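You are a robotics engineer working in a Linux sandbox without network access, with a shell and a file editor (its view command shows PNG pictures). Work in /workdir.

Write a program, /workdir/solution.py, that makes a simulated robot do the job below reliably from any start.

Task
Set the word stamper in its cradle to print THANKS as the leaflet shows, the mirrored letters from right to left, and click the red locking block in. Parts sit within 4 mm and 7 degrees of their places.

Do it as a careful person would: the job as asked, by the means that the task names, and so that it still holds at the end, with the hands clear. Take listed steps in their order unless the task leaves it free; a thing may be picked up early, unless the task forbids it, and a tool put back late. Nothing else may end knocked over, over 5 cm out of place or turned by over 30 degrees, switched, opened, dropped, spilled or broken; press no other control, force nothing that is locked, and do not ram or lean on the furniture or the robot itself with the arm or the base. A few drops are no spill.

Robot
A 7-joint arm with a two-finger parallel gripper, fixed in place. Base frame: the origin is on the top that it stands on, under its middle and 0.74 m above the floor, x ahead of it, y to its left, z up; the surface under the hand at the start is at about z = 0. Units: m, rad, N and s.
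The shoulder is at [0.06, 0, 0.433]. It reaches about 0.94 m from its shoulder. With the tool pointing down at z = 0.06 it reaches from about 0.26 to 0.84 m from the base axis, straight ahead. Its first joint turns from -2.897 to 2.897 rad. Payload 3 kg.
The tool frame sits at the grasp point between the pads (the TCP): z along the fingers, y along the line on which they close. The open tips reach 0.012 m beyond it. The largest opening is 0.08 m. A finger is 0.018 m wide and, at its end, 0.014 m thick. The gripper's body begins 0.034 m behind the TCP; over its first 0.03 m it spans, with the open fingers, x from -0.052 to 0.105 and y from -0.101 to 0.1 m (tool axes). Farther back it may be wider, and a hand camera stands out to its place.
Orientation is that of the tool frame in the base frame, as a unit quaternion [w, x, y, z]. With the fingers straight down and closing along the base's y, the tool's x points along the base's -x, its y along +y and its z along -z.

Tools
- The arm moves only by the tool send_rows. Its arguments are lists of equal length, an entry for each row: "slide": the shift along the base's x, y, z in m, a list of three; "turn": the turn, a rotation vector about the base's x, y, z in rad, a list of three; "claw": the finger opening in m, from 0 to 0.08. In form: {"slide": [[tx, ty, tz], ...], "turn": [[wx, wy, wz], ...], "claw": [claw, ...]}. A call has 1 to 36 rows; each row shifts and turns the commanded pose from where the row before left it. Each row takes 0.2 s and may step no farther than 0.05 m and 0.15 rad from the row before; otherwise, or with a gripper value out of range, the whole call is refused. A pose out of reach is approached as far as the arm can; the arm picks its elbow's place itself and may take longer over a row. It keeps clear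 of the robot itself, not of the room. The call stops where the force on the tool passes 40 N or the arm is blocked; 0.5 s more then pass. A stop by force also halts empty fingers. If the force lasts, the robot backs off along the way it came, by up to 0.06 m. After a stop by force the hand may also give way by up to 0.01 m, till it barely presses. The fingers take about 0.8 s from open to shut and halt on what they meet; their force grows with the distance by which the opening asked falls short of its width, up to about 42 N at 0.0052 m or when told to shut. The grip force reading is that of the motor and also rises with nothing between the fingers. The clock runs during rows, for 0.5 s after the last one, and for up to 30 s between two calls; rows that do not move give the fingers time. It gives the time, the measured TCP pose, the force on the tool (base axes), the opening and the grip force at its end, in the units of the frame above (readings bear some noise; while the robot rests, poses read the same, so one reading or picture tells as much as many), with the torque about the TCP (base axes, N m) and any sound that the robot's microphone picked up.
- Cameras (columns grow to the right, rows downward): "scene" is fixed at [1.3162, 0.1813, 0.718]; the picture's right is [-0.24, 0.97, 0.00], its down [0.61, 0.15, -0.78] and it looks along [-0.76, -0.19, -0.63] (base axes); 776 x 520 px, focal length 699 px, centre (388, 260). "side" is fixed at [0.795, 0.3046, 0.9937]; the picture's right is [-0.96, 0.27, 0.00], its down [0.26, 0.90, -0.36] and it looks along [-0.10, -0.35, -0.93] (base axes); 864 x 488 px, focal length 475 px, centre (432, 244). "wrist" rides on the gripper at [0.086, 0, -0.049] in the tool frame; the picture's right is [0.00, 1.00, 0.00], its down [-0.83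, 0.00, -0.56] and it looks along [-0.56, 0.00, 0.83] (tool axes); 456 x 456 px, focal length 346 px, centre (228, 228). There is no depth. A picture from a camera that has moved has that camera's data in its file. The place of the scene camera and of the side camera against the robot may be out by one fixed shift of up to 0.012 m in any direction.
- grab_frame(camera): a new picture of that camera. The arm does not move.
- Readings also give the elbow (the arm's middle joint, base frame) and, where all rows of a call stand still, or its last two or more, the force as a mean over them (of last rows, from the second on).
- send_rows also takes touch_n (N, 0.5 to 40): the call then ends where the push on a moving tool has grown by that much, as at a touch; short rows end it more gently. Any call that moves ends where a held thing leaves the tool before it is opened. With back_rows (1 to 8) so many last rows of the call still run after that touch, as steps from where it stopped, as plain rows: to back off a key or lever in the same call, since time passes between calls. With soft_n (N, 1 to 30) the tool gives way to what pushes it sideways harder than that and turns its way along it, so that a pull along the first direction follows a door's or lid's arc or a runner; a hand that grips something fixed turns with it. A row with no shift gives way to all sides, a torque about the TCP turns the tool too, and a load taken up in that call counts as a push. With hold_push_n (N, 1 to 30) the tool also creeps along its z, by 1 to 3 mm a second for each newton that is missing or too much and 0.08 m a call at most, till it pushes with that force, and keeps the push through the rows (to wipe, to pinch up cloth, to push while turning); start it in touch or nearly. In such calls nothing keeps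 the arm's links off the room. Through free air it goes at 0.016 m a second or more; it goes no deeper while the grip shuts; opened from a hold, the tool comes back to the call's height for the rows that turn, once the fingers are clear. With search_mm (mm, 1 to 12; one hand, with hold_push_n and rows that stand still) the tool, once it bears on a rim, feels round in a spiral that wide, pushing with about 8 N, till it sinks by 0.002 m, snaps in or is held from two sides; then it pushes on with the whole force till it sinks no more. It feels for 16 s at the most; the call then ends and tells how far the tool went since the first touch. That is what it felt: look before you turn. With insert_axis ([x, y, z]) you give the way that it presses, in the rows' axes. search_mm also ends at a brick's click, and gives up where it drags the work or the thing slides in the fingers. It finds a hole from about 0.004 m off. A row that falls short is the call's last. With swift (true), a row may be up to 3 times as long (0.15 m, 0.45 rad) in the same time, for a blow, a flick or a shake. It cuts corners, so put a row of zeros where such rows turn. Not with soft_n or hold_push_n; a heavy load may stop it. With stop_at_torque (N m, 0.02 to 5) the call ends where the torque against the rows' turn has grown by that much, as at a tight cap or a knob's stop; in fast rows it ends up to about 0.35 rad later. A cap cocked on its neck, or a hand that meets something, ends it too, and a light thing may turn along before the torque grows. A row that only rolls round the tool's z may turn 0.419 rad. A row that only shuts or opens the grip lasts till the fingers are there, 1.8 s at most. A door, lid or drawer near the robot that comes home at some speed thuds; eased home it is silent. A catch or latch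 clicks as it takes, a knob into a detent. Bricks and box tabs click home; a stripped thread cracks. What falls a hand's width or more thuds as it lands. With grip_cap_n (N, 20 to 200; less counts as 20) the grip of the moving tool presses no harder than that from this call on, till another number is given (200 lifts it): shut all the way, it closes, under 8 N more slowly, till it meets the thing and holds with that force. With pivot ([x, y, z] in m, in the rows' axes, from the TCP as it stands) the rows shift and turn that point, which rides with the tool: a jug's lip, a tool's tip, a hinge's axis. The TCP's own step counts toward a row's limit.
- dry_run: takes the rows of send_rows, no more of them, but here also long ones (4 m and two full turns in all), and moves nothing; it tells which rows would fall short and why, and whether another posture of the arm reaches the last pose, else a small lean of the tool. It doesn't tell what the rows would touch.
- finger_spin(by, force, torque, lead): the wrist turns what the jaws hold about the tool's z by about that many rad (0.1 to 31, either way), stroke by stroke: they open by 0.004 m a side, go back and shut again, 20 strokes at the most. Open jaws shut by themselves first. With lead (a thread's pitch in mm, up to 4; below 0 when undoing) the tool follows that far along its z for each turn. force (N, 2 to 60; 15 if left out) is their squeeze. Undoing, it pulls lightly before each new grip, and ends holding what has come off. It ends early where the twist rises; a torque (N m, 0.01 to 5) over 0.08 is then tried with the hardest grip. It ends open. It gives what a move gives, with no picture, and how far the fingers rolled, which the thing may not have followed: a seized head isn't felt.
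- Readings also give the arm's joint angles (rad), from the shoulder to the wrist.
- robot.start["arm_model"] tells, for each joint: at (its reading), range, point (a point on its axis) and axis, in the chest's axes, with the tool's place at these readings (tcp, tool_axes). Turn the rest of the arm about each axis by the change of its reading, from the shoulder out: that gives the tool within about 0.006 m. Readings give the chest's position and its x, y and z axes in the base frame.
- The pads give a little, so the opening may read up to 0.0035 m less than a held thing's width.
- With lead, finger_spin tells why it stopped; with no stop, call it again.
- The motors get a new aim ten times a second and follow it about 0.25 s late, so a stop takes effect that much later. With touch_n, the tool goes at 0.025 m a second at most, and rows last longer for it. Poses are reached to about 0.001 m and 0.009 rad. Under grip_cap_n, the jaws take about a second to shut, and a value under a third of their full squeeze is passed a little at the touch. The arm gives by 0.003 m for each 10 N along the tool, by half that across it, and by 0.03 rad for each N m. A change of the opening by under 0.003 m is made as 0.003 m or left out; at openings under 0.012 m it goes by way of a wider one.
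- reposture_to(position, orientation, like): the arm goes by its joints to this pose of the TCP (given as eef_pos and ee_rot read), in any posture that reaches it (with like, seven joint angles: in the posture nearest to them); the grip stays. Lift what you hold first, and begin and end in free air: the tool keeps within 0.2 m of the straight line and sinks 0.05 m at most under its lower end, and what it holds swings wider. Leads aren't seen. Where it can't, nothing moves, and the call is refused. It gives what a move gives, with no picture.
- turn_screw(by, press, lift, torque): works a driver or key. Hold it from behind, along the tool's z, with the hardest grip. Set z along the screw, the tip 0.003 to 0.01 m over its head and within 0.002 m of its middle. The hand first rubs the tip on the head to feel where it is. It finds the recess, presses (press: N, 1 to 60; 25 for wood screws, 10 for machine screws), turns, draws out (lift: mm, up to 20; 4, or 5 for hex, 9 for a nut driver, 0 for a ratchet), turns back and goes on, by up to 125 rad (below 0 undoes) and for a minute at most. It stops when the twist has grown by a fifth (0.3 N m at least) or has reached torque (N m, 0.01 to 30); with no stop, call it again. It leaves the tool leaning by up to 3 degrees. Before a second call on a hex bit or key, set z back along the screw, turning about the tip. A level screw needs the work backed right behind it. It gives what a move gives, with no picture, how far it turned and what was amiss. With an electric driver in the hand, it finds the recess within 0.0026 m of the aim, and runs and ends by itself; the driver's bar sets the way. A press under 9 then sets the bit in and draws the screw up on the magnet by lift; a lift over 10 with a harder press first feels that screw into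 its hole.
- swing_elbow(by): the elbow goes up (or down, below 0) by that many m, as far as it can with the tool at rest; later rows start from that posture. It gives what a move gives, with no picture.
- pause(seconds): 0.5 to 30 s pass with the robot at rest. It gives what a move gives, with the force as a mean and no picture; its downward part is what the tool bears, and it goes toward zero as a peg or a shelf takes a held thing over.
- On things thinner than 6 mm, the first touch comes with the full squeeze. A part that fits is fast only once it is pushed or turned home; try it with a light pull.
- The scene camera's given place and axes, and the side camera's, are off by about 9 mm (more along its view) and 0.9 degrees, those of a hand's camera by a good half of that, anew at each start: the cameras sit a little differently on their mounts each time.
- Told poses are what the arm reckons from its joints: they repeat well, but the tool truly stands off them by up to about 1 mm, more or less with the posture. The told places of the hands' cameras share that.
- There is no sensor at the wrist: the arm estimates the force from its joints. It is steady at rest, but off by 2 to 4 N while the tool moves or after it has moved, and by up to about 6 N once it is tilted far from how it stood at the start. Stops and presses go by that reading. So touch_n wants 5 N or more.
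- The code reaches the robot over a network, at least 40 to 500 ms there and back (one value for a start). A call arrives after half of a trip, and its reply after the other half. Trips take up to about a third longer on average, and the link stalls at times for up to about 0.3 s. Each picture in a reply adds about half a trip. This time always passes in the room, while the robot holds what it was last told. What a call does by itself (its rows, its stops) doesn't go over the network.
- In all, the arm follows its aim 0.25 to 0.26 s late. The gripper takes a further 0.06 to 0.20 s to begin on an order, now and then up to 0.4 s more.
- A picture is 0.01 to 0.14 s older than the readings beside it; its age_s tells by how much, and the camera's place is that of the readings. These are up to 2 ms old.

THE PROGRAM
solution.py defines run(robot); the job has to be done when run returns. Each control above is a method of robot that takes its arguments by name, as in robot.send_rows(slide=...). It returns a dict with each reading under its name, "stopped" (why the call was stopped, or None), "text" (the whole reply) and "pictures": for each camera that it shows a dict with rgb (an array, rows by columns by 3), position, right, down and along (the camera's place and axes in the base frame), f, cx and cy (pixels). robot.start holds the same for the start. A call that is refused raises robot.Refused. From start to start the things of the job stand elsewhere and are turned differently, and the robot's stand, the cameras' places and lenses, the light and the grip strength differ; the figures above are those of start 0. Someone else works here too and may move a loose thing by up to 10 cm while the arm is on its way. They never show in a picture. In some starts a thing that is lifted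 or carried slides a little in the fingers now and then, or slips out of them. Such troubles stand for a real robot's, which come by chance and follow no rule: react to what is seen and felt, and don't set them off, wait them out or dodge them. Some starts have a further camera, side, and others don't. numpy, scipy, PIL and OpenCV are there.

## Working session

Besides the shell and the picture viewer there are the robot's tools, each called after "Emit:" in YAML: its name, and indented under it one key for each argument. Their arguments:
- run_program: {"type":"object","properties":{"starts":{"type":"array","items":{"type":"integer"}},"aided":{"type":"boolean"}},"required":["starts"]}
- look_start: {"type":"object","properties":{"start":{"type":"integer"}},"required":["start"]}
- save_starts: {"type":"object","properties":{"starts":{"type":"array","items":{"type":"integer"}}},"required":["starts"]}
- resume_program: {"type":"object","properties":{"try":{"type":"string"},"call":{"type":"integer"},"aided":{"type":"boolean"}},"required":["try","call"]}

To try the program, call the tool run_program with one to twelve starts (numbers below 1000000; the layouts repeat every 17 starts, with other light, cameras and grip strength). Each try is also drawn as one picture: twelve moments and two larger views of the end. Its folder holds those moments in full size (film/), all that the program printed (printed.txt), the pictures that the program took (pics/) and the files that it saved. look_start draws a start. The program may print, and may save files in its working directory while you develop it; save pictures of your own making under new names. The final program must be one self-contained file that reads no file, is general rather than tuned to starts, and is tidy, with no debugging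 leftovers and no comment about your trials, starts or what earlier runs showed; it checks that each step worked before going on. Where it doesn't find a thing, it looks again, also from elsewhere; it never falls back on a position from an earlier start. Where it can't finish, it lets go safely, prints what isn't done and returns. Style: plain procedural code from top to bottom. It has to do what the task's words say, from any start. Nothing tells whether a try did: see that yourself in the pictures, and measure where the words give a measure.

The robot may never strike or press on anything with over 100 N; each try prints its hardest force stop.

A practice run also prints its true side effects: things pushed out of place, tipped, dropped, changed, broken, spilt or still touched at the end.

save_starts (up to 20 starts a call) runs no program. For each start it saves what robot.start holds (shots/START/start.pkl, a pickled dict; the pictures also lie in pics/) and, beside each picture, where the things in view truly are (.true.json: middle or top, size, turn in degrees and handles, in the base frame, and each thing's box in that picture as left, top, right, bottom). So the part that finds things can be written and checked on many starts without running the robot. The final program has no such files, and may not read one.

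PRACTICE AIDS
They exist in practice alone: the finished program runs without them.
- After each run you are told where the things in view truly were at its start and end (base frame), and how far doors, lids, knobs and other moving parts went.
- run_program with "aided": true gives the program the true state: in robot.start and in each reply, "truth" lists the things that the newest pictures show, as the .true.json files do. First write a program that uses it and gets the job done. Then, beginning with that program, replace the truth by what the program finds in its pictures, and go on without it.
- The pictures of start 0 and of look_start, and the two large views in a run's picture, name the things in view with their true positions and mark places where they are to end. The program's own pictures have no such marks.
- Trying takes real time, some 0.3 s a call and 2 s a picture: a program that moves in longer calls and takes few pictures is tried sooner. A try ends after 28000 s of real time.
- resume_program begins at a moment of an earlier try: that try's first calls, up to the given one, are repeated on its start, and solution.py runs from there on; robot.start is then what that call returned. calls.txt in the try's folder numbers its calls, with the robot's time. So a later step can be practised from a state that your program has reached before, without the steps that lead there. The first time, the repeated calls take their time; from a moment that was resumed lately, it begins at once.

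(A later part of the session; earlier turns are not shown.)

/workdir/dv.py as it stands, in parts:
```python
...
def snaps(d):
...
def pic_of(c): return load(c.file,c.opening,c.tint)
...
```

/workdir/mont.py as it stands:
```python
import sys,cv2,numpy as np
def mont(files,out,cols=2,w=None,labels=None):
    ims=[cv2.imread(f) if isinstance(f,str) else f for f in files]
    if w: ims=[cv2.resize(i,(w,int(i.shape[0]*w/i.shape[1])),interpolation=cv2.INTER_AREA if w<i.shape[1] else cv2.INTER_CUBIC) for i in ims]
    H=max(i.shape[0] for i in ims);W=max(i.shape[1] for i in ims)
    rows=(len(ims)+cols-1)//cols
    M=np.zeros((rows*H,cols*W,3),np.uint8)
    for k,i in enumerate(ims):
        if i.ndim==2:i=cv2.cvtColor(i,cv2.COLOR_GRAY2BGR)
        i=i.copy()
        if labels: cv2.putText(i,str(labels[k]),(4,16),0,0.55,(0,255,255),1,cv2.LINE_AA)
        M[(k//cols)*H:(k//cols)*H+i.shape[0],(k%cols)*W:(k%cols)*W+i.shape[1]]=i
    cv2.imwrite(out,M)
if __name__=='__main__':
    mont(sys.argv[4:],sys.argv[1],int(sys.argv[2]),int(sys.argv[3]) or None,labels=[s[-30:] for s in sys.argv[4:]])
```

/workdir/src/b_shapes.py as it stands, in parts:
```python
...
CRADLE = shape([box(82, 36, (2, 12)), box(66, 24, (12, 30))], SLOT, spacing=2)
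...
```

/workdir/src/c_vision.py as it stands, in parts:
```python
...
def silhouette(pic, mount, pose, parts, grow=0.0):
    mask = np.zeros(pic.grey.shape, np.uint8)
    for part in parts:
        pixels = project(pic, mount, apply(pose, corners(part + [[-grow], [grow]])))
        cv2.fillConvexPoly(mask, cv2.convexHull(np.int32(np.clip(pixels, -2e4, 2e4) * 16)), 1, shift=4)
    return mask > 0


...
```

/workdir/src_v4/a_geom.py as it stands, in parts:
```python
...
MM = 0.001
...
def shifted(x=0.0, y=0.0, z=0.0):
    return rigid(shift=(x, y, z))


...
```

```bash
cd /workdir && sed -n 1,370p src/f_job.py
```

```text
# ---------------------------------------------------------------- looking

def snap(cell):
    reply = cell.robot.grab_frame(camera="wrist")
    dbg_truth(cell, reply)
    return prepare(reply["pictures"]["wrist"], cell.reply["opening"], cell.tint)


def viewpoint(cell, point, way, turn=0.0, slant=0.0):
    """The tool pose from which the camera sees a point from that far, slanting away from straight down by slant."""
    tool = flat(0, 0, polar(shifted(*point))[0] + turn) @ rigid((0, 0.598 - slant, 0)) @ DOWN
    eye = tool @ cell.mount
    return shifted(*(point - eye[:3, 2] * way - eye[:3, 3])) @ tool


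def survey(cell):
    """Finds the cradle and the leaflet from high up, starting where the room's camera points."""
    scene = cell.robot.start["pictures"]["scene"]
    position, along = np.array(scene["position"]), np.array(scene["along"])
    bearing = polar(shifted(*(position - along * position[2] / along[2])))[0]
    move(cell, raised(cell.aim, max(0.0, 0.42 - cell.aim[2, 3])), 0.025)
    pics, cradle, leaflet = [], None, None
    for side, radius, way in ((0, 0.55, 0.6), (0, 0.4, 0.45), (0, 0.7, 0.45), (-0.2, 0.55, 0.6), (0.2, 0.55, 0.6),
                              (-0.4, 0.5, 0.6), (0.4, 0.5, 0.6)):
        goal = viewpoint(cell, from_polar(bearing + side, radius, 0)[:3, 3], way, slant=0.1 + 0.15 * (radius > 0.6))
        follow(cell, route(cell.aim, goal, 0.36) + [goal] * 2)
        pics.append(snap(cell))
        cell.tint = pics[0].tint
        if cradle is None:
            cradle = find_cradle(pics[-1], cell.mount)
            bearing = bearing if cradle is None else polar(cradle)[0]
        if cradle is not None and len(pics) >= 3:
            leaflet = find_leaflet(pics, cell.mount, cradle)
        if leaflet is not None:
            cell.cradle, cell.leaflet = cradle @ flat(0, 0, np.pi * (cradle[:3, 0] @ leaflet[:3, 0] < 0)), leaflet
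            return pics
    raise Trouble("the cradle and the leaflet were not found")


def measure_camera(cell, pics):
    """Looks at the cradle from all round to learn where the camera really sits on the hand."""
    views = list(pics)
    for aside, way, turn, slant in ((0, 0.24, 0, 0.0), (0.06, 0.24, 0, 0.6), (-0.06, 0.24, 0, 0.6), (0, 0.16, 0, 0.6),
                                    (0, 0.2, 90, 0.3), (0, 0.22, 180, 0.45), (0.05, 0.24, 180, 0.7), (0, 0.16, 180, 0.6)):
        if travel(cell, viewpoint(cell, apply(cell.cradle, (0, aside, 0.015)), way, turn * DEG, slant)):
            views.append(snap(cell))
    first_guess = cell.cradle
    for rough in (True, False, False):
        sightings = [(pic.tool, sight_cradle(pic, cell.mount, cell.cradle, rough)) for pic in views]
        sightings = [sighting for sighting in sightings if sighting[1] is not None]
        if len(sightings) < 5:
            raise Trouble("the cradle could not be measured")
        cell.mount, cell.cradle, misfit = calibrate(sightings, first_guess)
    dbg('mount', v6(inv(CAMERA) @ cell.mount), 'cradle', v6(cell.cradle), len(sightings), misfit * 1000)
    leaflet = find_leaflet(pics, cell.mount, cell.cradle)
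    cell.leaflet, cell.overviews = cell.leaflet if leaflet is None else leaflet, pics
    for pic in views:
        take_stock(cell, pic)


def look_at(cell, point, way, turns=(0, 180, 90, -90), slants=(0.15, 0.35, 0.6, -0.1)):
    """A picture of a point from that far, from the first of these sides that the hand gets to; else None."""
    for slant, turn in itertools.product(slants, turns):
        if travel(cell, viewpoint(cell, point, way, turn * DEG, slant)):
            return snap(cell)
    return None


def views_round(cell, place, way):
    """Pictures of a place from above, and from all sides that the hand gets to."""
    sides = [((turn, turn + 35, turn - 35), (0.7, 0.5)) for turn in (0, -90, 90, 180)]
    for turns, slants in [((0, 90, -90, 180), (0.1, 0.25))] + sides:
        pic = look_at(cell, place, way, turns, slants)
        if pic:
            yield pic


def note_askew(cell, name, pics, frame, space):
    """Gives True where the pictures show a thing in any stance in that space; of a block, the pose is only rough."""
    if len(pics) < 3:
        return False
    if name == "channel":
        pose = find_fallen_channel(pics, cell.mount, frame[:3, 3], standing(cell, [name]))
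    else:
        pose = find_lump(pics, cell.mount, name, frame, space, standing(cell, [name]))
    if pose is None:
        return False
    if name == "channel":
        cell.poses = {other: place for other, place in cell.poses.items()
                      if gap(solids(pose, bulk(name)), solids(place, bulk(other))) > -5 * MM}
    cell.poses[name], cell.rough = pose, None if name == "channel" else name
    return True


def examine(cell, name, place):
    """Looks closely at a place from all sides. Gives True where the thing is found there, standing or fallen over."""
    pics, views = [], []
    for pic in views_round(cell, place, 0.24 if name == "channel" else 0.17):
        seen, strays = take_stock(cell, pic)
        if name in seen or any(np.linalg.norm(cell.poses[other][:3, 3] - place) < 0.015 for other in seen):
            return name in seen
        pics.append(pic)
        views += [(pic, patch) for where, patch in strays if np.linalg.norm(where - place) < 0.025][:1]
    pose = find_fallen(views, cell.mount, name, standing(cell, [name])) if name in GLYPHS and len(views) > 1 else None
    if pose is not None:
        cell.poses[name] = pose
    return pose is not None or note_askew(cell, name, pics, flat(*place[:2], 0), box(35, 35, (1, 60)))


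def examine_stamper(cell, name):
    """Gives True where a thing is found on or against the cradle or what is in it."""
    pics = list(views_round(cell, apply(cell.cradle, (0, 0, 0.035)), 0.23))
    for pic in pics:
        take_stock(cell, pic)
    return note_askew(cell, name, pics, cell.cradle, box(105, 60, (1, 100)))


def search(cell, name):
    """Looks for a loose thing, first round where it last was, then all over the bench, and closely at what may be it."""
    views = []
    if name in cell.poses:
        last = cell.poses[name][:3, 3]
        views += [(last, 0.3, (0, 180)), (last, 0.3, (90, 180)), (last, 0.42, (0,))]
    views += [(from_polar(polar(cell.cradle)[0] + side, radius, 0)[:3, 3], 0.42, (0,)) for side, radius in (
        (0, 0.3), (-0.35, 0.5), (-0.25, 0.75), (0, 0.75), (0.25, 0.75), (0.35, 0.5), (0, 0.55), (0.7, 0.35), (-0.7, 0.35))]
    examined = []
    for view in views:
        pic = look_at(cell, *view)
        seen, strays = take_stock(cell, pic) if pic else ((), [])
        dbg('search', name, view[0], seen, [place for place, _ in strays])
        if name in seen:
            return True
        for place in sorted((place for place, _ in strays), key=lambda place: np.linalg.norm(place - view[0]))[:3]:
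            known = examined + [pose[:3, 3] for other, pose in cell.poses.items() if other != name]
            if all(np.linalg.norm(place - other) > 0.018 for other in known):
                examined.append(place)
                if examine(cell, name, place):
                    return True
    return False


def title(name):
    return f"letter {name}" if name in GLYPHS else {"lock": "locking block", "channel": "channel"}[name]


def track(cell, pics, name, doubt):
    """Whether the pictures show a loose thing within doubt of where it was; if so, its pose is brought up to date."""
    pose = cell.poses[name]
    spans, cover = spans_for(pics[-1], cell.mount, pose, min(doubt, 2.5 * MM)), standing(cell, [name])
    pose, found = best_of(refine(pics, cell.mount, MODELS[name], pose @ shifted(x), spans, cover=cover)
                          for x in ((-doubt, 0, doubt) if doubt > 2.5 * MM else (0,)))
    dbg('track', name, round(found, 2), v6(inv(cell.poses[name]) @ pose))
    if found > 0.5:
        cell.poses[name] = pose
    return found > 0.5


def measure_hold(cell, pic):
    """Finds whether the held thing has slid between the fingers. Gives False where its edges aren't found."""
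    axes, before = pic.tool[:3, :3], pic.tool @ cell.in_hand
    firm = np.array([0.3 * MM, 0.3 * MM, 0.3 * MM, 0.002, 0.002, 0.002])
    loose = np.array([2 * MM, 0.3 * MM, 4 * MM, 0.002, 0.08, 0.002])
    pose, found = refine([pic], cell.mount, cell.looks, before, (2, 2), firm, axes)
    dbg('hold', cell.held, round(found, 2), v6(inv(pic.tool) @ pose @ inv(cell.in_hand)))
    if found < 0.8:
        guesses = [pic.tool @ rigid((0, pitch, 0), (0, 0, z * MM)) @ cell.in_hand
                   for z, pitch in itertools.product((-4, -2, 0, 2, 4, 6, 8), (-0.12, 0, 0.12))]
        pose, better = best_of(refine([pic], cell.mount, cell.looks, guess, (4, 3, 2, 2), loose, axes) for guess in guesses)
        dbg('   slid?', round(better, 2), v6(inv(pic.tool) @ pose @ inv(cell.in_hand)))
        if better > max(found + 0.12, 0.45):
            cell.in_hand, found = inv(pic.tool) @ pose, better
    return found > 0.33


def measure_cradle(cell, pic):
    """Brings the cradle's pose up to date. Gives False where it isn't seen in its place."""
    cover = [solids(cell.poses[name], bulk(name)) for name in cell.seated]
    cover += [solids(pic.tool @ cell.in_hand, bulk(cell.held))] if cell.held else []
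    slack = np.array([2 * MM, 2 * MM, 0.05 * MM, 0.001, 0.001, 0.01])
    pose, found = refine([pic], cell.mount, CRADLE, cell.cradle, (6, 4, 3, 2, 2), slack, cover=joined(cover))
    dbg('seat cradle', round(found, 2), v6(inv(cell.cradle) @ pose))
    if found > 0.45:
        cell.cradle = pose
    return found > 0.45


def measure_channel(cell, pic):
    """Brings the poses of the seated channel and all in it up to date. Gives False where it isn't in its place."""
    cover = [standing(cell, cell.poses.keys() - (cell.seated - {"channel"}))]
    cover = joined(cover + ([solids(pic.tool @ cell.in_hand, bulk(cell.held))] if cell.held else []))
    before, seat = cell.poses["channel"], seat_of(cell, "channel")
    local = inv(seat) @ before
    end_in_view = in_view(pic, cell.mount, apply(before, corners(box((-84, -78), 14, (44, 44)))), cover)
    slack = np.array([(3 if end_in_view else 0.1) * MM, 3 * MM, 0.5 * MM, 0.004, 0.002, 0.03])
    fits = []
    for guess in [flat(*local[:2, 3], heading(local))] + [shifted(x * MM) for x in (0, -1.5, 1.5, -3, 3)] * end_in_view:
        if best_of(fits)[1] < 0.75:
            fits.append(refine([pic], cell.mount, CHANNEL, seat @ guess, (6, 4, 3, 2, 2), slack, seat[:3, :3], cover))
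    pose, found = best_of(fits)
    dbg('seat channel', round(found, 2), end_in_view, v6(inv(before) @ pose))
    for name in cell.seated if found > 0.45 else ():
        cell.poses[name] = pose @ inv(before) @ cell.poses[name]
    return found > 0.45


def in_its_seat(cell, pic, name):
    """Whether a picture from above shows a thing in its place, the right way round."""
    seat = seat_of(cell, name)
    if name == "channel":
        pose, right = cell.poses[name], shows_red(pic, cell.mount, cell.poses[name], RED_END)
    elif name == "lock":
        pose, right = seat, shows_red(pic, cell.mount, seat, box(5, 8, (11.5, 11.5)))
    else:
        score, read, pose = read_face(pic, cell.mount, seat @ GLYPH_FACE, 5, GLYPHS)
        right = read == name and score > 0.65
        dbg('   check', name, read, round(score, 2), v6(inv(seat) @ pose)[:2])
    dbg('   seated', name, right, v6(inv(seat) @ pose)) if name not in WORD else 0
    return right and distance(pose, seat) < 3.6 * MM and angle_between(pose, seat) < 6 * DEG


def review(cell):
    """Looks the stamper over. What isn't seen in its seat, from any of three sides, no longer counts as seated."""
    set_claw(cell, 0.08)
    doubtful = set(cell.seated)
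    for turns in ((180, 0), (0, 90), (90, -90)):
        pic = look_at(cell, apply(cell.cradle, (0, 0, 0.05)), 0.19, turns) if doubtful else None
        if pic and measure_cradle(cell, pic) and measure_channel(cell, pic):
            doubtful = {name for name in doubtful if not in_its_seat(cell, pic, name)}
    dbg('NOT SEATED', doubtful) if doubtful else 0
    cell.seated &= set(itertools.takewhile(lambda name: name not in doubtful, ORDER))


# ---------------------------------------------------------------- choosing grips

GRIP_HEIGHT = 24.5 * MM
LOCK_WIDER_THAN = 22.65 * MM


def seat_of(cell, name):
    """The pose in which a thing is to end."""
    if name == "channel":
        return cell.cradle @ shifted(z=SLOT[0, 2])
    along = 59 - 20.05 * WORD.index(name) if name in WORD else -60.1
    return cell.poses["channel"] @ shifted(along * MM, 0, TROUGH[0, 2] - body(name)[0, 2])


def fitting_turns(cell, name):
    """The turns after which a thing fits as well. The lock's top and foot look alike till it has been tried."""
    return alike(name) if name != "lock" else HALF_TURNS[:2] if cell.lock_tried else HALF_TURNS


def upright(cell, name, pose):
    return any((pose @ turn)[2, 2] > 0.9 for turn in fitting_turns(cell, name))


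def closing_frames(name, pose):
    """Frames in a thing's body, with y along a line on which the fingers can close on it and z up; and its width."""
    holds = [(body(name), axis) for axis in range(3)]
    if name == "channel":
        holds = [(body(name) if pose[2, 2] > 0 else box(50, 11, (0, 20)), 1), (box(50, 11, (0, 44)) + 5 * MM * pose[2, 1] * np.eye(3)[1], 2)]
    for ((low, high), axis), side in itertools.product(holds, (-1, 1)):
        across = side * pose[:3, axis]
        if abs(across[2]) < 0.6:
            level = np.cross(across, UP) / np.linalg.norm(across[:2])
            axes = np.stack([level, across, np.cross(level, across)], 1)
            yield rigid(axes, apply(pose, (low + high) / 2)), high[axis] - low[axis]


def free_opening(tool, width, others):
    """The opening with which the hand can come in to this grip untouched, or None."""
    for spare, room in ((14, 4), (8, 2), (5, 0.5)):
        if all(clearance(backed(tool, way), width + spare * MM, others) > room * MM for way in (0, 0.02, 0.045, 0.07)):
            return width + spare * MM
    return None


def awkwardness(tool):
    arm = posture(tool)
    if arm is None:
        return np.inf
    twist, bend, roll = abs(arm.joints[4]), arm.joints[5], abs(arm.joints[6] + WRIST_MIDDLE)
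    return 0.3 * twist + 2 * max(0, 0.15 - bend) + 0.1 * roll + max(0, roll - 2.2) + max(0, 1 - arm.spare / 0.02)


def direct_grips(cell, name, pose):
    """Grips from which a thing that stands upright can go straight to its seat: cost, pose, tool pose and width."""
    if name == "channel":
        grips = [(abs(x) / 30 + abs(lean) / 30, flat(x * MM, 0, turn, 0.04) @ rigid((0, lean * DEG, 0)) @ DOWN)
                 for x in (0, 15, -15, 30, -30) for turn in (0, np.pi) for lean in (0, 10, -10, 20, -20)]
    else:
        point = shifted(-(2.5 if name in WORD else 4) * MM, 0, GRIP_HEIGHT + body(name)[0, 2])
        seen_from_free_side = in_reach(seat_of(cell, name) @ point @ DOWN)
        grips = [(0, point @ flat(0, 0, 0 if seen_from_free_side else np.pi) @ DOWN)]
    for same, (cost, grip) in itertools.product(fitting_turns(cell, name), grips):
        if (pose @ same)[2, 2] > 0.9:
            cost += awkwardness(pose @ same @ grip) + awkwardness(seat_of(cell, name) @ grip)
            yield cost, pose @ same, pose @ same @ grip, 2 * body(name)[1, 1], None


def spots(cell, name):
    """Free places on the bench, well within reach, the roomiest first."""
    others, found = standing(cell, [name]), []
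    for side, radius in itertools.product(np.arange(-0.4, 0.41, 0.05), np.arange(0.5, 0.72, 0.03)):
        spot = from_polar(polar(cell.cradle)[0] + side, radius, 0) @ inv(DOWN)
        ring = apply(spot, [[(0.07 * np.cos(a), 0.07 * np.sin(a), 0) for a in np.arange(0, 6.2, 0.3)]])
        green = np.any([sample(pic.redness, project(pic, cell.mount, ring), 1.0) < 0.2 for pic in cell.overviews], 0)
        room = gap(solids(spot, [box(1, 1, (0, 30))]), others)
        if green.mean() > 0.85 and room > 0.045:
            found.append((min(room, 0.11) - 0.1 * abs(radius - 0.6) - 0.04 * distance(spot, cell.poses[name]), spot))
    return [spot for _, spot in sorted(found, key=lambda entry: -entry[0])]


def tipping_grips(cell, name, pose):
    """Grips with which a block can be tipped on to its foot, or on to a side if it stands on its head."""
    for (frame, width), (lean, tip) in itertools.product(closing_frames(name, pose), ((48, -80), (-32, 80))):
        quarter = frame @ rigid((0, np.sign(tip) * np.pi / 2, 0)) @ inv(frame) @ pose
        if upright(cell, name, quarter) or pose[2, 2] < -0.9:
            tool = backed(raised(frame, 1 * MM) @ rigid((0, lean * DEG, 0)) @ DOWN, 12 * MM)
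            tipped = resting(name, rigid((0, tip * DEG, 0)) @ inv(frame) @ pose)
            yield awkwardness(tool) + 0.5 * (lean < 0), pose, tool, width, tipped


def righting_grips(pose):
    """Grips that roll the channel from its head on to a side, by its handle, or from a side upright, by its red end."""
    if pose[2, 2] < -0.9:
        for turn, side in itertools.product((0, np.pi), (-1, 1)):
            tool = pose @ flat(0, 0, turn, -4 * MM)
            yield awkwardness(tool), pose, tool, 22 * MM, raised(resting("channel", rigid((side * 131 * DEG, 0, 0))), 14 * MM)
    else:
        upper_side = flat(-75.5 * MM, 0, np.sign(pose[2, 1]) * np.pi / 2)
        tool = pose @ upper_side @ rigid((0, 28 * DEG, 0), (3 * MM, 0, 50 * MM)) @ flat(0, 0, np.pi) @ DOWN
        yield awkwardness(tool), pose, tool, 11.9 * MM, np.eye(4)


def shifting_grips(name, pose):
    """Grips with which a thing that is hard to get at can be moved to a free place, to rest there as it does now."""
    if name == "channel":
        offsets, depths = (0, 20, -20, 40, -40), [3]
        rolls = (0, 12, -12, 20, -20, 26, -26, 32, -32) if abs(pose[2, 2]) > 0.8 else [0]
    else:
        offsets, depths, rolls = (0, 5, -5), (8, 11, 15), [0]
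    for (frame, width), offset, depth, roll, lean in itertools.product(
            closing_frames(name, pose), offsets, depths, np.array(rolls) * DEG, np.arange(-40, 51, 10) * DEG):
        tool = backed(frame @ rigid((roll, 0, 0), (offset * MM, 0, 0)) @ rigid((0, lean, 0)) @ DOWN, depth * MM)
        cost = awkwardness(tool) + 2 * abs(lean) + 8 * abs(roll) + abs(offset / max(offsets)) + depth / 5
        stance = settled(name, inv(flat(*frame[:2, 3], heading(frame))) @ pose) if cost < np.inf else None
        yield cost, pose, tool, width * np.cos(roll) + 14 * MM * abs(np.sin(roll)), stance


def rough_plans(cell, name, pose):
    """Grips, best first, that close on a thing from any side and let the jaws square it up."""
    outline = np.percentile(np.concatenate(bulk(name)), (0, 100), axis=0)
    others, middle, grips = standing(cell, [name]), apply(pose, outline.mean(0)), []
    for turn, lean, offset, depth in itertools.product(
            np.arange(0, 360, 15) * DEG, np.array([0, 20, 35, 50, -20, -35]) * DEG, (0, 3, -3, 6, -6), range(4, 20, 3)):
        frame = rigid(turn * UP, middle)
        tool = backed(frame @ rigid((0, lean, 0), (offset * MM, 0, 0)) @ DOWN, depth * MM)
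        across = np.abs(frame[:3, 1] @ pose[:3, :3])
        width = 38 * MM if cell.rough == name else across @ np.ptp(outline, axis=0)
        cost = 3 * np.arccos(min(1, across.max())) + 2 * abs(lean) + abs(offset) / 3 + depth / 4
        if width < 0.066:
            grips.append((cost + awkwardness(tool), tool, width))
    for room, (cost, tool, width) in itertools.product((1.5 * MM, -0.5 * MM), sorted(grips, key=lambda entry: entry[0])):
        opening = cost < np.inf and clearance(tool, 18 * MM, others) > room and free_opening(tool, width, others)
        if opening:
            yield SimpleNamespace(pose=pose, grip=inv(pose) @ tool, opening=opening, width=None, goal=None, shifts=True)
```

```bash
cd /workdir && sed -n 371,730p src/f_job.py
```

```text
def plans(cell, name, pose, places, may_shift=True):
    """The workable next moves for a thing, best first: the grip on it, the opening, its width, and where it goes."""
    others, rest = standing(cell, [name]), settled(name, pose)
    on_bench = distance(pose, rest) < 3 * MM and angle_between(pose, rest) < 6 * DEG
    if upright(cell, name, pose):
        onward = direct_grips(cell, name, pose)
    else:
        onward = righting_grips(pose) if name == "channel" else tipping_grips(cell, name, pose)
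    for grips in [onward] * int(on_bench) + [shifting_grips(name, pose)] * may_shift:
        for cost, start, tool, width, stance in sorted(grips, key=lambda option: option[0]):
            opening = free_opening(tool, width, others) if cost < np.inf else None
            if opening is None:
                continue
            plan = SimpleNamespace(pose=start, grip=inv(start) @ tool, opening=opening, width=width, goal=None,
                                   shifts=grips is not onward)
            if stance is not None:
                plan.goal = free_goal(cell, name, plan, stance, places, plan.shifts)
            if stance is None or plan.goal is not None:
                yield plan


def free_goal(cell, name, plan, stance, places, look_ahead):
    """Where on the bench a thing can best be set down in this stance, or None."""
    others = standing(cell, [name])
    goals = [spot @ flat(0, 0, turn * np.pi / 2) @ stance for spot in places for turn in range(4)]
    costs = [awkwardness(goal @ plan.grip) + 0.01 * rank for rank, goal in enumerate(goals)]
    for k in np.argsort(costs):
        if (costs[k] < np.inf and free_opening(goals[k] @ plan.grip, plan.width + 2 * MM, others)
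                and gap(solids(goals[k], bulk(name)), others) > 8 * MM
                and (not look_ahead or any(plans(cell, name, goals[k], places, False)))):
            return goals[k]
    return None


# ---------------------------------------------------------------- handling

def approach(cell, options):
    """Takes the hand up to the first of these plans' grips that it gets to. Gives that plan, or None."""
    failed = []
    for plan in options:
        tool = plan.pose @ plan.grip
        if all(angle_between(tool, other) > 0.15 for other in failed):
            dbg('plan', next(k for k, v in cell.poses.items() if distance(v, plan.pose) < 1e-6), 'perched' if plan.width is None else '', polar(tool).round(2), plan.opening, plan.goal is not None and polar(plan.goal @ plan.grip).round(2))
            set_claw(cell, plan.opening)
            if travel(cell, backed(tool, 0.07)) and arm_can(cell, straight(cell.aim, tool)):
                return plan
            failed.append(tool)
        if len(failed) == 8:
            break
    return None


def pick(cell, name):
    """Takes a thing up. Gives the plan that goes with the grip, or None where it has to be tried afresh."""
    plan = approach(cell, plans(cell, name, cell.poses[name], spots(cell, name)[:8]))
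    if plan is None:
        drag_out(cell, name)
    pic = snap(cell)
    if name not in take_stock(cell, pic)[0]:
        if name not in cell.poses or not track(cell, [pic], name, 4 * MM):
            raise Lost
        if name in WORD and plan.goal is None and read_face(pic, cell.mount, cell.poses[name] @ GLYPH_FACE, 1, [name])[0] < 0.65:
            raise Lost
    pose = cell.poses[name] = nearest_like(name, cell.poses[name], plan.pose)
    if distance(pose, plan.pose) > 12 * MM or angle_between(pose, plan.pose) > 15 * DEG:
        return None
    others = standing(cell, [name])
    if min(clearance(backed(pose @ plan.grip, way), plan.opening, others) for way in (0, 0.03)) < 0:
        return None
    line_up(cell, backed(pose @ plan.grip, 0.032), (1.5, 1.5, 1.5))
    close_up = snap(cell)
    if not track(cell, [close_up], name, 2 * MM):
        move(cell, backed(cell.aim, 0.04))
        raise Lost
    track(cell, [pic, close_up], name, 1 * MM)
    return plan if grip(cell, name, plan) else None


def grip(cell, name, plan):
    """Goes in, shuts the hand, and lifts the thing a little if it feels as wide as it should. Gives True if so."""
    pose = cell.poses[name]
    touched = not move(cell, pose @ plan.grip, 0.005, touch_n=9)
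    if not touched:
        set_claw(cell, 0.0)
    width = cell.reply["opening"]
    dbg('grip', name, width, cell.reply["grasp_force"], cell.reply["wrist_force"], v6(inv(pose @ plan.grip) @ cell.tool))
    missed = touched or (not -3.5 * MM < width - plan.width < 1.5 * MM if plan.width else width < 12 * MM)
    rolled = (name == "lock" and not plan.shifts and plan.width > 0.02
              and (abs(plan.grip[1, 1]) > 0.7) != (width > LOCK_WIDER_THAN))
    if missed or rolled:
        dbg('NO GRIP', missed, rolled, width)
        set_claw(cell, plan.opening)
        move(cell, backed(cell.aim, 0.06))
        if missed:
            raise Lost
        cell.poses[name], cell.lock_tried = pose @ QUARTER_ROLL, False
        return False
    offset = (inv(cell.tool) @ pose @ plan.grip)[:3, 3] * [1, 0, 1]
    learn_hold(cell, name, shifted(*offset) @ inv(plan.grip))
    move(cell, raised(cell.aim, 0.02), 0.008)
    dbg_drop(cell)
    return True


def learn_hold(cell, name, in_hand):
    """Notes how the thing that was just gripped lies and looks in the hand.

    The jaws hold all things in their middle, so each grip tells where the camera sees that middle.
    """
    pic = snap(cell)
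    slack = np.array([0.3 * MM, 0.8 * MM, 0.3 * MM, 0.002, 0.002, 0.01])
    guesses = [in_hand, squared(name, in_hand, np.eye(3)[1])]
    fits = [refine([pic], cell.mount, MODELS[name], pic.tool @ guess, (4, 3, 2, 2), slack, pic.tool[:3, :3]) for guess in guesses]
    in_hand, (pose, found) = max(zip(guesses, fits), key=lambda entry: entry[1][1])
    if found > 0.5:
        cell.jaws_middle.append((inv(pic.tool) @ pose @ inv(in_hand))[1, 3])
    dbg('learn', name, [round(fit[1], 2) for fit in fits], np.array(cell.jaws_middle[-1:]) / MM)
    cell.held, cell.in_hand = name, shifted(y=np.median(cell.jaws_middle or [0])) @ in_hand
    cell.looks = likeness(pic, cell.mount, name, pic.tool @ cell.in_hand)


def let_go(cell):
    """Opens the hand a little and draws it back along the fingers."""
    cell.poses[cell.held] = cell.tool @ cell.in_hand
    cell.held = None
    set_claw(cell, cell.reply["opening"] + 12 * MM)
    move(cell, backed(cell.aim, 0.02), 0.008)
    move(cell, backed(cell.aim, 0.05))


def put_down(cell, goal):
    """Sets the held thing down on the bench in this pose. Gives False where the hand doesn't get there."""
    name = cell.held
    if not travel(cell, raised(goal @ inv(cell.in_hand), 0.03)):
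        return False
    measure_hold(cell, snap(cell))
    tool = goal @ inv(cell.in_hand)
    if clearance(tool, cell.reply["opening"], standing(cell, [name])) < 0:
        tool = resting(name, cell.aim @ cell.in_hand) @ inv(cell.in_hand)
    if move(cell, raised(tool, 7 * MM), 0.004, touch_n=8):
        move(cell, raised(tool, -1 * MM), 0.0015, touch_n=6)
    let_go(cell)
    cell.poses[name] = settled(name, cell.poses[name])
    return True


def put_aside(cell):
    """Sets the held thing down as it stands, on the best free place; failing that, on what is under it."""
    name = cell.held
    pose = cell.tool @ cell.in_hand
    plan = SimpleNamespace(grip=inv(cell.in_hand), width=cell.reply["opening"])
    stance = settled(name, inv(flat(*pose[:2, 3], heading(cell.tool))) @ pose)
    places = spots(cell, name)
    for look_ahead in (True, False):
        goal = free_goal(cell, name, plan, stance, places[:8] if look_ahead else places, look_ahead)
        if goal is not None and put_down(cell, goal):
            return
    move(cell, resting(name, cell.aim @ cell.in_hand) @ inv(cell.in_hand), 0.005, touch_n=6)
    let_go(cell)


# Ways into the seats: how far a thing's leading lower corner is from its seated place, along and across the stamper,
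# and how high over the rim (mm); then the thing's roll and pitch about that corner (degrees). The channel and the lock
# go in edge first and are levelled against the walls; a letter comes down apart from its neighbour and slides up to it.
WAYS_IN = {
    "channel": [(-2.5, 1.6, 2.5, 14, 3.5), (-2.5, 1.6, -4.5, 14, 3.5), (1.8, 1.6, -4.5, 14, 3.5), (1.8, 1.2, -4.5, 14, 0),
                (0.6, 0, -4.5, 14, 0), (0.6, -0.9, -4.5, 0, 0), (0.2, -0.2, -8, 0, 0), (0, 0, -16, 0, 0)],
    "lock": [(0.2, 1, 2.5, 10, 0), (0.2, 1, -2.8, 10, 0), (0.2, -0.8, -2.8, 10, 0), (0.2, -0.8, -2.8, 0, 0), (0.2, 0, -8, 0, 0)],
    **dict.fromkeys(WORD, [(-4.5, 0, 2.5, 0, 0), (-4.5, 0, -8, 0, 0), (0.8, 0, -8, 0, 0)])}
RETRIES = {"channel": [(1.5, 0), (-1.5, 0), (0, -1), (0, 1), (3, 0), (-3, 0)],
           "lock": [(1, 0), (0.5, -0.7), (2, 0), (0.5, 0.7), (-0.8, 0)],
           **dict.fromkeys(WORD, [(0, 0), (-1, 0.9), (-1, -0.9)])}


def rim_height(name):
    return np.ptp((SLOT if name == "channel" else TROUGH)[:, 2])


def tool_at(cell, along, across, height, roll=0.0, pitch=0.0):
    """The tool's pose for the held thing at a point of its way in."""
    low, high = MODELS[cell.held].parts[0]
    corner = np.array([high[0], low[1], low[2]])
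    place = corner + np.array([along, across, height]) * MM + rim_height(cell.held) * UP
    tilt = rigid((0, pitch * DEG, 0), place) @ rigid((roll * DEG, 0, 0))
    return seat_of(cell, cell.held) @ tilt @ shifted(*-corner) @ inv(cell.in_hand)


def off_seat(cell):
    """How far the held thing is from its seat, along the seat's axes."""
    return (inv(seat_of(cell, cell.held)) @ cell.tool @ cell.in_hand)[:3, 3]


def in_sight(cell):
    """Measures the held thing and its seat in one picture. Gives False where either isn't as expected.

    A held channel hides most of the cradle, so the cradle's last known pose may have to do.
    """
    pic = snap(cell)
    if not measure_hold(cell, pic):
        return False
    if cell.held == "channel":
        measure_cradle(cell, pic)
    return cell.held == "channel" or measure_channel(cell, pic)


def enter(cell, way):
    """Takes the held thing along a way in and down to the floor of its seat. Gives True where it gets there."""
    stops = [tool_at(cell, *point) for point in way]
    line_up(cell, stops[0], (0.6, 0.45, 1.0))
    follow(cell, [pose for a, b in zip(stops, stops[1:]) for pose in straight(a, b, 1.6 * MM, 0.03) + [b]], touch_n=12)
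    dbg('down', cell.reply["stopped"] is None, v6(inv(seat_of(cell, cell.held)) @ cell.tool @ cell.in_hand), cell.reply["wrist_force"])
    if off_seat(cell)[2] > rim_height(cell.held) / 2:
        return False
    move(cell, raised(cell.aim, -off_seat(cell)[2] - 0.8 * MM), 0.001, touch_n=7)
    dbg('home', cell.reply["stopped"] is None, v6(inv(seat_of(cell, cell.held)) @ cell.tool @ cell.in_hand), cell.reply["wrist_force"])
    return off_seat(cell)[2] < 3 * MM


def lift_out(cell):
    """Takes the held thing up from its seat; a block first goes back from its neighbour, which it would drag along."""
    for back in () if cell.held == "channel" else (2.2 * MM, 1.5 * MM):
        if off_seat(cell)[0] > -3.5 * MM:
            move(cell, shifted(*seat_of(cell, cell.held)[:3, 0] * -(back + off_seat(cell)[0])) @ cell.aim, 0.0012, touch_n=8)
    move(cell, raised(cell.aim, rim_height(cell.held) + 0.03 - off_seat(cell)[2]), 0.004)


def insert(cell):
    """Puts the held thing in its seat by sight, with its aim shifted a little at each retry. Gives True where it is in."""
    apart = 0 if cell.held == "channel" else -4.5
    dbg_over(cell)
    for along, across in [(0, 0)] + RETRIES[cell.held]:
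        if not (travel(cell, tool_at(cell, apart, 0, 30)) and in_sight(cell)):
            return False
        if move(cell, tool_at(cell, apart, 0, 5), 0.004, touch_n=8) and in_sight(cell):
            if enter(cell, np.array(WAYS_IN[cell.held]) + (along, across, 0, 0, 0)):
                return True
        lift_out(cell)
    return False


def press_home(cell):
    """Pushes straight down, a little harder each time, and eases off. Gives True where the lock was heard to take."""
    start = cell.tool
    for _ in range(14):
        if clicked(cell) or cell.reply["wrist_force"][2] > 31:
            break
        drift = (start - cell.tool)[:2, 3] * 0.7
        move(cell, shifted(*drift, -1.5 * MM) @ cell.aim, 0.001, touch_n=30)
        dbg('press', v6(inv(start) @ cell.tool), cell.reply["wrist_force"])
    move(cell, raised(start, cell.tool[2, 3] - start[2, 3]), 0.002, touch_n=30)
    return clicked(cell)


def clicked(cell):
    return any("snap" in sound or "click" in sound for sound in cell.sounds)


def drag_out(cell, name):
    """Moves a thing that lies askew or hemmed in to a free place, where it has to be found anew."""
    plan = approach(cell, rough_plans(cell, name, cell.poses[name]))
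    if plan is None:
        raise Trouble(f"the hand finds no way to the {title(name)}")
    line_up(cell, backed(plan.pose @ plan.grip, 0.035), (1.5, 1.5, 1.5))
    cell.rough = None
    grip(cell, name, plan)
    put_aside(cell)
    raise Lost


def recover(cell, name):
    """Finds a thing that isn't where it was thought to be, and sees what it may have knocked."""
    move(cell, raised(cell.aim, max(0.0, 0.16 - cell.aim[2, 3])), 0.02)
    set_claw(cell, 0.08)
    over_stamper = name in cell.poses and gap(solids(cell.poses[name], bulk(name)), solids(cell.cradle, CRADLE.parts)) < 0.05
    if not (over_stamper and examine_stamper(cell, name) or search(cell, name) or examine_stamper(cell, name)):
        raise Trouble(f"the {title(name)} was not found")
    if cell.rough == name:
        drag_out(cell, name)
    review(cell)


def set_in_place(cell, name):
    """One go at a thing: to its seat if it can go straight there, else to a place and stance from which it can."""
    plan = pick(cell, name)
    if plan is None or plan.goal is not None and put_down(cell, plan.goal):
        return
    cell.sounds.clear()
    if plan.goal is not None:
        put_aside(cell)
    elif not insert(cell):
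        put_aside(cell)
        review(cell)
    elif name == "lock" and not press_home(cell):
        lift_out(cell)
        put_aside(cell)
        cell.poses[name], cell.lock_tried = cell.poses[name] @ HALF_TURNS[3], True
        review(cell)
        dbg('NO CLICK')
    else:
        let_go(cell)
        cell.seated.add(name)
        cell.locked = name == "lock"
        dbg_stop(cell)
        review(cell)


def next_thing(cell):
    """The first thing that is not in its seat; but before it, what hasn't been found or lies in the stamper out of turn."""
    to_do = [name for name in ORDER if name not in cell.seated]
    in_the_way = [name for name in to_do[1:] if name in cell.poses and cell.poses[name][2, 3] > 0.03]
    return ([name for name in to_do if name not in cell.poses] + in_the_way[::-1] + to_do)[0]


def assemble(cell):
    """Works on one thing after the other, till the lock has clicked in."""
    lost = None
    for _ in range(120):
        name = lost or next_thing(cell)
        try:
            if lost or name not in cell.poses:
                recover(cell, name)
            else:
                set_in_place(cell, name)
            lost = None
        except Lost:
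            dbg('LOST', name)
            lost = name
        if cell.locked:
            if len(cell.seated) < len(ORDER):
                raise Trouble("the locked stamper doesn't look as it should")
            return
    raise Trouble("there were too many mishaps")


def withdraw(cell):
    """Sets down what the hand still holds and takes the hand up, clear of the work."""
    try:
        if cell.held:
            put_aside(cell)
    except Lost:
        pass
    move(cell, raised(cell.aim, max(0.0, 0.2 - cell.aim[2, 3])), 0.02)


def run(robot):
    cell = SimpleNamespace(robot=robot, claw=0.08, mount=CAMERA, tint=None, cradle=None, leaflet=None, overviews=[],
                           poses={}, seated=set(), sounds=[], held=None, in_hand=None, looks=None, jaws_middle=[],
                           lock_tried=False, locked=False, rough=None)
    note(cell, robot.start)
    cell.aim = cell.tool
    try:
        measure_camera(cell, survey(cell))
        assemble(cell)
        print("Done: the stamper is set to print", WORD, "and the locking block has clicked in.")
    except (Trouble, robot.Refused) as why:
        print(f"Not done, since {why}. Not in place:", ", ".join(title(name) for name in ORDER if name not in cell.seated))
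    withdraw(cell)
    dbg('END', cell.reply["time"])
```

```bash
cd /workdir && ls runs | tail -30; for d in runs/016* runs/019* runs/022*; do echo $d $(grep -h "seat cradle" $d/log.txt | head -4 | cut -c1-70 | tr -s ' '); done; cat lg.sh; cat ed.py; cat dv.py | head -60
```

```text
016_start12
016_start14
016_start16
016_start2
016_start3
017_start11
017_start14
017_start2
018_start11
018_start14
018_start2
018_start9
019_start18
019_start21
019_start23
019_start26
019_start27
019_start30
020_start18
020_start3
020_start5
021_start12
021_start18
021_start7
022_start35
022_start39
022_start41
022_start42
022_start45
022_start50
runs/016_start0 [15] seat cradle 0.64 [-1.3 -0.2 -0. 0. 0. 0. ] [16] seat cradle 0.18 [-0.6 0. -0. 0. 0. 0. ] [17] seat cradle 0.52 [-1.2 0.3 -0. -0. 0. -0.1] [18] seat cradle 0.56 [-0.5 -0. -0. -0. 0. -0. ]
runs/016_start12 [18] seat cradle 0.7 [-0.5 0. -0. 0. 0. -0. ] [19] seat cradle 0.66 [-0.1 -0.3 -0. -0. 0. -0. ] [20] seat cradle 0.81 [ 0.3 0.4 -0. 0. 0. 0.1] [26] seat cradle 0.82 [ 0.1 0. -0. 0. 0. -0. ]
runs/016_start14 [15] seat cradle 0.67 [ 0.2 0.4 -0. 0. 0. -0.1] [16] seat cradle 0.79 [-0.3 -0.2 0. 0. -0. 0. ] [17] seat cradle 0.78 [-0.4 -0.1 0. 0. -0. 0. ] [23] seat cradle 0.76 [ 0.1 -0.3 0. 0. -0. 0. ]
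runs/016_start16 [15] seat cradle 0.82 [ 0.4 0.3 -0. -0. -0. 0. ] [16] seat cradle 0.73 [ 0.1 0.1 -0. 0. 0. 0. ] [17] seat cradle 0.76 [-0. -0.1 -0. 0. -0. -0. ] [18] seat cradle 0.74 [-0. 0.2 -0. 0. 0. 0. ]
runs/016_start2 [15] seat cradle 0.88 [-0.4 0.2 -0. -0. -0. 0. ] [16] seat cradle 0.94 [-0.1 0.1 -0. -0. -0. -0. ] [17] seat cradle 0.87 [-0.2 -0.7 0. -0. 0. 0. ] [23] seat cradle 0.88 [ 0.1 -0. 0. -0. 0. 0. ]
runs/016_start3 [15] seat cradle 0.67 [-0.7 0.5 -0. -0. 0. -0. ] [16] seat cradle 0.97 [ 0.5 -0.2 -0. -0. 0. -0.1] [17] seat cradle 0.86 [ 0.1 -0.5 0. 0. 0. 0. ] [23] seat cradle 0.86 [ 0. -0.2 0. 0. -0. -0. ]
runs/019_start18
runs/019_start21 [15] seat cradle 0.6 [ 0.3 0.3 0. 0. 0. -0.1] [16] seat cradle 0.66 [-0.2 0.3 -0. -0. 0. -0.1] [17] seat cradle 0.78 [-1.1 -0.9 0. 0. -0. 0.2] [23] seat cradle 0.79 [ 0.1 0.3 0. 0. -0. -0. ]
runs/019_start23 [15] seat cradle 0.6 [ 0.4 -0.1 -0. 0. 0. 0.1] [16] seat cradle 0.6 [-0. 0. -0. 0. 0. -0.1] [17] seat cradle 0.89 [-0.7 0.1 -0. 0. -0. -0. ] [23] seat cradle 0.88 [-0.1 0.2 -0. 0. -0. 0. ]
runs/019_start26 [14] seat cradle 0.65 [ 0.1 0. -0. 0. 0. 0. ] [15] seat cradle 0.86 [-1. -0.4 0. -0. 0. 0.1] [16] seat cradle 0.87 [ 0.7 -0.3 -0. 0. -0. 0. ] [28] seat cradle 0.87 [-0.6 0.1 -0. 0. -0. -0. ]
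runs/019_start27 [25] seat cradle 0.54 [-0.3 -0.2 -0. -0. 0. -0.1] [26] seat cradle 0.72 [-0. 0.3 -0. -0. 0. 0.1] [27] seat cradle 0.88 [ 0. -0.4 0. 0. 0. 0.1] [33] seat cradle 0.86 [-0.1 -0.1 0. 0. -0. 0. ]
runs/019_start30 [15] seat cradle 0.39 [ 0. 0.7 -0. -0. -0. -0.1] [16] seat cradle 0.99 [-0.2 0.3 -0. 0. 0. 0. ] [17] seat cradle 0.86 [-0. -0.3 -0. 0. 0. 0.1] [23] seat cradle 0.86 [-0.2 0.3 -0. 0. -0. 0. ]
runs/022_start35 [15] seat cradle 0.64 [ 0.5 -0.3 -0. 0. 0. 0. ] [16] seat cradle 0.73 [-0.2 0.2 -0. 0. 0. -0. ] [17] seat cradle 0.87 [-0.4 -0.7 0. -0. 0. 0.1] [27] seat cradle 0.87 [ 0.1 0.2 -0. -0. 0. -0. ]
runs/022_start39 [15] seat cradle 1.0 [ 0.2 0.2 -0. -0. -0. -0. ] [16] seat cradle 0.97 [ 0.2 -0. -0. -0. 0. 0. ] [17] seat cradle 0.88 [-0.9 -0.4 0. 0. 0. -0. ] [23] seat cradle 0.87 [ 0.1 0.2 0. 0. 0. -0. ]
runs/022_start41 [15] seat cradle 0.79 [-0.3 0.1 -0. 0. 0. -0. ] [16] seat cradle 0.8 [ 0. -0.1 -0. 0. 0. 0. ] [17] seat cradle 0.89 [ 0.2 0.6 -0. 0. 0. 0. ] [27] seat cradle 0.88 [ 0.3 -0.6 -0. 0. -0. -0. ]
runs/022_start42 [15] seat cradle 0.7 [-0.2 0.3 -0. 0. 0. 0. ] [16] seat cradle 0.59 [-0. 0.1 -0. 0. 0. -0. ] [17] seat cradle 0.89 [ 0.2 -0.8 0. 0. -0. 0. ] [23] seat cradle 0.89 [-0.1 -0.1 -0. 0. -0. -0. ]
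runs/022_start45 [15] seat cradle 0.54 [ 0.6 -0.4 -0. 0. 0. 0.3] [16] seat cradle 0.67 [-0.1 -0.2 0. 0. -0. -0.2] [17] seat cradle 0.73 [-0.8 -0.1 0. -0. -0. 0.1] [27] seat cradle 0.74 [-0. 0. -0. -0. 0. -0.]
runs/022_start50 [15] seat cradle 0.46 [ 1. 0.2 -0. -0. 0. -0.1] [16] seat cradle 0.75 [ 0. -0.1 -0. 0. 0. -0. ] [17] seat cradle 0.77 [-1.3 0.1 0. 0. 0. 0.1] [23] seat cradle 0.78 [-0.1 -0.1 0. 0. 0. 0. ]
#!/bin/bash
# brief log of runs: only what is out of the ordinary
for d in "$@"; do echo "== $d"; python - $d ${N:-25} <<'P'
import sys,re
out=[];seq=''
for l in open(sys.argv[1]+'/log.txt'):
    w=l.split(); k=w[1] if len(w)>1 else ''
    if k=='FORCED': seq+=' <F>'; continue
    if k=='DROP': seq+=' <DROP>'
    if k=='LOST' and seq.endswith('<DROP>'): continue
    if k=='plan' and w[3]=='perched': seq+=' '+w[2][:2]+'^'; continue
    if k=='plan':
        seq+=' '+w[2][:2]+('!' if l.strip().endswith('False') else '~'); continue
    if k in('line','->','elbow','grip','press','mount','check','slid?','search','fallen','learn','wood','leaflet','DROP','untwist') or 'changed by as' in l or 'thud' in l: continue
    if k in('seat','track') and float(w[3])>=0.55: continue
    if k=='hold' : 
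        continue
    if k in('down','home') and w[2]=='True' or k=='seated' and w[3]=='True' or k=='LOST' and out and 'DROP' in out[-1]: continue
    if k=='sound': seq+=' <'+w[-1]+'>'; continue
    if 'NO CLICK' in l: seq+=' <noclick>'; continue
    if 'NO GRIP False True' in l: seq+=' <rolled>'; continue
    if k=='DROP': seq+=' <DROP>'; l=l.split(']')[0]+']'+' '.join(l.split(']')[1].split()[:6])
    out.append(re.sub(r' +',' ',l.strip())[:130])
print(seq); print('\n'.join(out[:int(sys.argv[2])]))
P
done
def sub(f,a,b,n=1):
    f='/workdir/src/'+f
    s=open(f).read(); assert s.count(a)>=1,(f,a); assert n==0 or s.count(a)==n,(f,a,s.count(a)); open(f,'w').write(s.replace(a,b))
def cut(f,a,b,new):
    f='/workdir/src/'+f
    s=open(f).read(); i=s.index(a); j=s.index(b,i) if b else len(s); open(f,'w').write(s[:i]+new+s[j:])
B,C,D,M,J='b_shapes.py','c_vision.py','d_find.py','e_motion.py','f_job.py'
import glob,json,pickle,sys,time
def dbg(*a): print(*a)
for _f in sorted(glob.glob('/workdir/src/[a-e]_*.py')): exec(compile(open(_f).read(),_f,'exec'))
from mont import mont
np.set_printoptions(precision=2,suppress=True,linewidth=170)
def load(f,opening=0.08,tint=None):
    d=json.load(open(f.replace('.png','.json'))); d['rgb']=cv2.imread(f)[:,:,::-1].copy(); p=prepare(d,opening,tint); p.file=f; p.rgb=d['rgb']; return p
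def v6(T): return np.r_[T[:3,3]*1000,rotvec(T)/DEG]
def draw(pic,mount,items,z=2,cover=None):
    im=cv2.resize(np.uint8(pic.rgb[:,:,::-1]),None,fx=z,fy=z,interpolation=cv2.INTER_CUBIC)
    for model,pose in items:
        eye=(pic.tool@mount)[:3,3];P=apply(pose,model.points)[::2]
        ok=~hidden(P,eye,solids(pose,model.walls))
        for u in project(pic,mount,P[ok]):
            if np.abs(u).max()<2000: cv2.circle(im,tuple((((u+.5)*z-.5)*16).astype(int)),10,(255,0,255),-1,cv2.LINE_AA,4)
    return im
def tpose(t):
    c=t['centre'];return flat(c[0],c[1],t['yaw']*DEG)

def loadrun(d):
    F=sorted(glob.glob(d+'/pics/*wrist.png'))[1:];t=load(F[0]).tint
    return [load(f,tint=t) for f in F]
def tname(n): return 'lock' if 'locking' in n else 'channel' if 'channel' in n else n.split()[1].upper() if n.startswith('letter') else None
def tthing(t):
    n=tname(t['name']);o=tpose(t)
    return o@(rigid((0,np.pi/2,0),(0,0,.008)) if n=='lock' else shifted(.004) if n=='channel' else shifted(z=.0128))
def snaps(d):
    S=[json.loads(l) for l in open(d+'/snaps.jsonl')];F=sorted(glob.glob(d+'/pics/*wrist.png'),key=lambda f:int(f.split('/')[-1].split('_')[0]));F=F[len(F)-len(S):]
    t=load(F[0]).tint;out={}
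    for s,f in zip(S,F):
        c=SimpleNamespace(**s);c.mount=np.array(c.mount);c.tint=t;c.file=f;c.seated=set(c.seated);c.poses={k:np.array(v) for k,v in c.poses.items()}
        for k in ('cradle','leaflet','in_hand'):
            if getattr(c,k) is not None: setattr(c,k,np.array(getattr(c,k)))
        out[s['n']]=c
    return out
def pic_of(c): return load(c.file,c.opening,c.tint)
def bgr(p): return np.ascontiguousarray(p.rgb[:,:,::-1])
```

```bash
cd /workdir && cp -r src src_v5 && cat > t41.py <<'E'
from dv import *
import re
res=[]
for d in sorted(glob.glob('runs/016*')+glob.glob('runs/019*')+glob.glob('runs/022*')):
    try: S=snaps(d)
    except Exception as e: print(d,e); continue
    ns=sorted({int(re.match(r'\[(\d+)\]',l).group(1)) for l in open(d+'/log.txt') if ' seat c' in l})
    v=[];w=[]
    for n in ns[::2]:
        c=S[n];p=pic_of(c)
        def f(pose):
            m=silhouette(p,c.mount,pose,CRADLE.parts,-3*MM)
            return np.mean(p.redness[m]<0.15)
        v.append(f(c.cradle)); 
        w.append([f(c.cradle@shifted(*s)) for s in ((.03,0),(-.03,0),(0,.03),(0,-.03))])
    print(d,len(v),np.round(np.sort(v)[-4:],3),np.round(np.median(w,0),3),np.round(np.array(w)[0],3))
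E
python t41.py
```

```text
runs/016_start0 13 [0.   0.   0.03 0.04] [0.02 0.13 0.39 0.39] [0.03 0.   0.24 0.25]
runs/016_start12 14 [0. 0. 0. 0.] [0.01 0.13 0.39 0.39] [0.   0.   0.38 0.36]
runs/016_start14 12 [0. 0. 0. 0.] [0.02 0.13 0.39 0.39] [0.05 0.   0.13 0.4 ]
runs/016_start16 13 [0. 0. 0. 0.] [0.02 0.13 0.4  0.38] [0.09 0.   0.23 0.37]
runs/016_start2 12 [0. 0. 0. 0.] [0.01 0.12 0.38 0.39] [0.   0.03 0.   0.34]
runs/016_start3 12 [0.   0.   0.   0.03] [0.01 0.13 0.39 0.36] [0.03 0.   0.18 0.2 ]
numpy/_core/fromnumeric.py:3860: RuntimeWarning: Mean of empty slice.
  return _methods._mean(a, axis=axis, dtype=dtype,
numpy/_core/_methods.py:144: RuntimeWarning: invalid value encountered in scalar divide
  ret = ret.dtype.type(ret / rcount)
Traceback (most recent call last):
  File "/workdir/t41.py", line 16, in <module>
    print(d,len(v),np.round(np.sort(v)[-4:],3),np.round(np.median(w,0),3),np.round(np.array(w)[0],3))
                                                                                   ~~~~~~~~~~~^^^
IndexError: index 0 is out of bounds for axis 0 with size 0
```

```bash
cd /workdir && sed -i 's/    v=\[\];w=\[\]/    v=[];w=[]\n    if not ns or "016" in d: continue/' t41.py && python t41.py 2>&1 | tail -14
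```

```text
runs/019_start21 14 [0.   0.   0.   0.01] [0.02 0.12 0.39 0.39] [0.04 0.   0.23 0.32]
runs/019_start23 12 [0.   0.   0.   0.01] [0.02 0.13 0.4  0.39] [0.07 0.   0.26 0.24]
runs/019_start26 15 [0.   0.   0.   0.02] [0.01 0.13 0.39 0.39] [0.02 0.   0.34 0.14]
runs/019_start27 15 [0. 0. 0. 0.] [0.02 0.13 0.39 0.38] [0.   0.   0.18 0.38]
runs/019_start30 13 [0. 0. 0. 0.] [0.01 0.13 0.4  0.38] [0.   0.   0.28 0.38]
runs/022_start35 14 [0. 0. 0. 0.] [0.02 0.13 0.39 0.39] [0.03 0.   0.4  0.17]
runs/022_start39 14 [0. 0. 0. 0.] [0.01 0.12 0.38 0.38] [0.   0.   0.31 0.34]
runs/022_start41 13 [0.   0.   0.   0.01] [0.02 0.13 0.4  0.38] [0.01 0.   0.28 0.17]
runs/022_start42 14 [0. 0. 0. 0.] [0.01 0.13 0.39 0.38] [0.   0.   0.14 0.28]
runs/022_start45 12 [0. 0. 0. 0.] [0.02 0.12 0.38 0.38] [0.02 0.   0.28 0.2 ]
runs/022_start50 12 [0. 0. 0. 0.] [0.01 0.12 0.4  0.38] [0.   0.   0.17 0.16]
```

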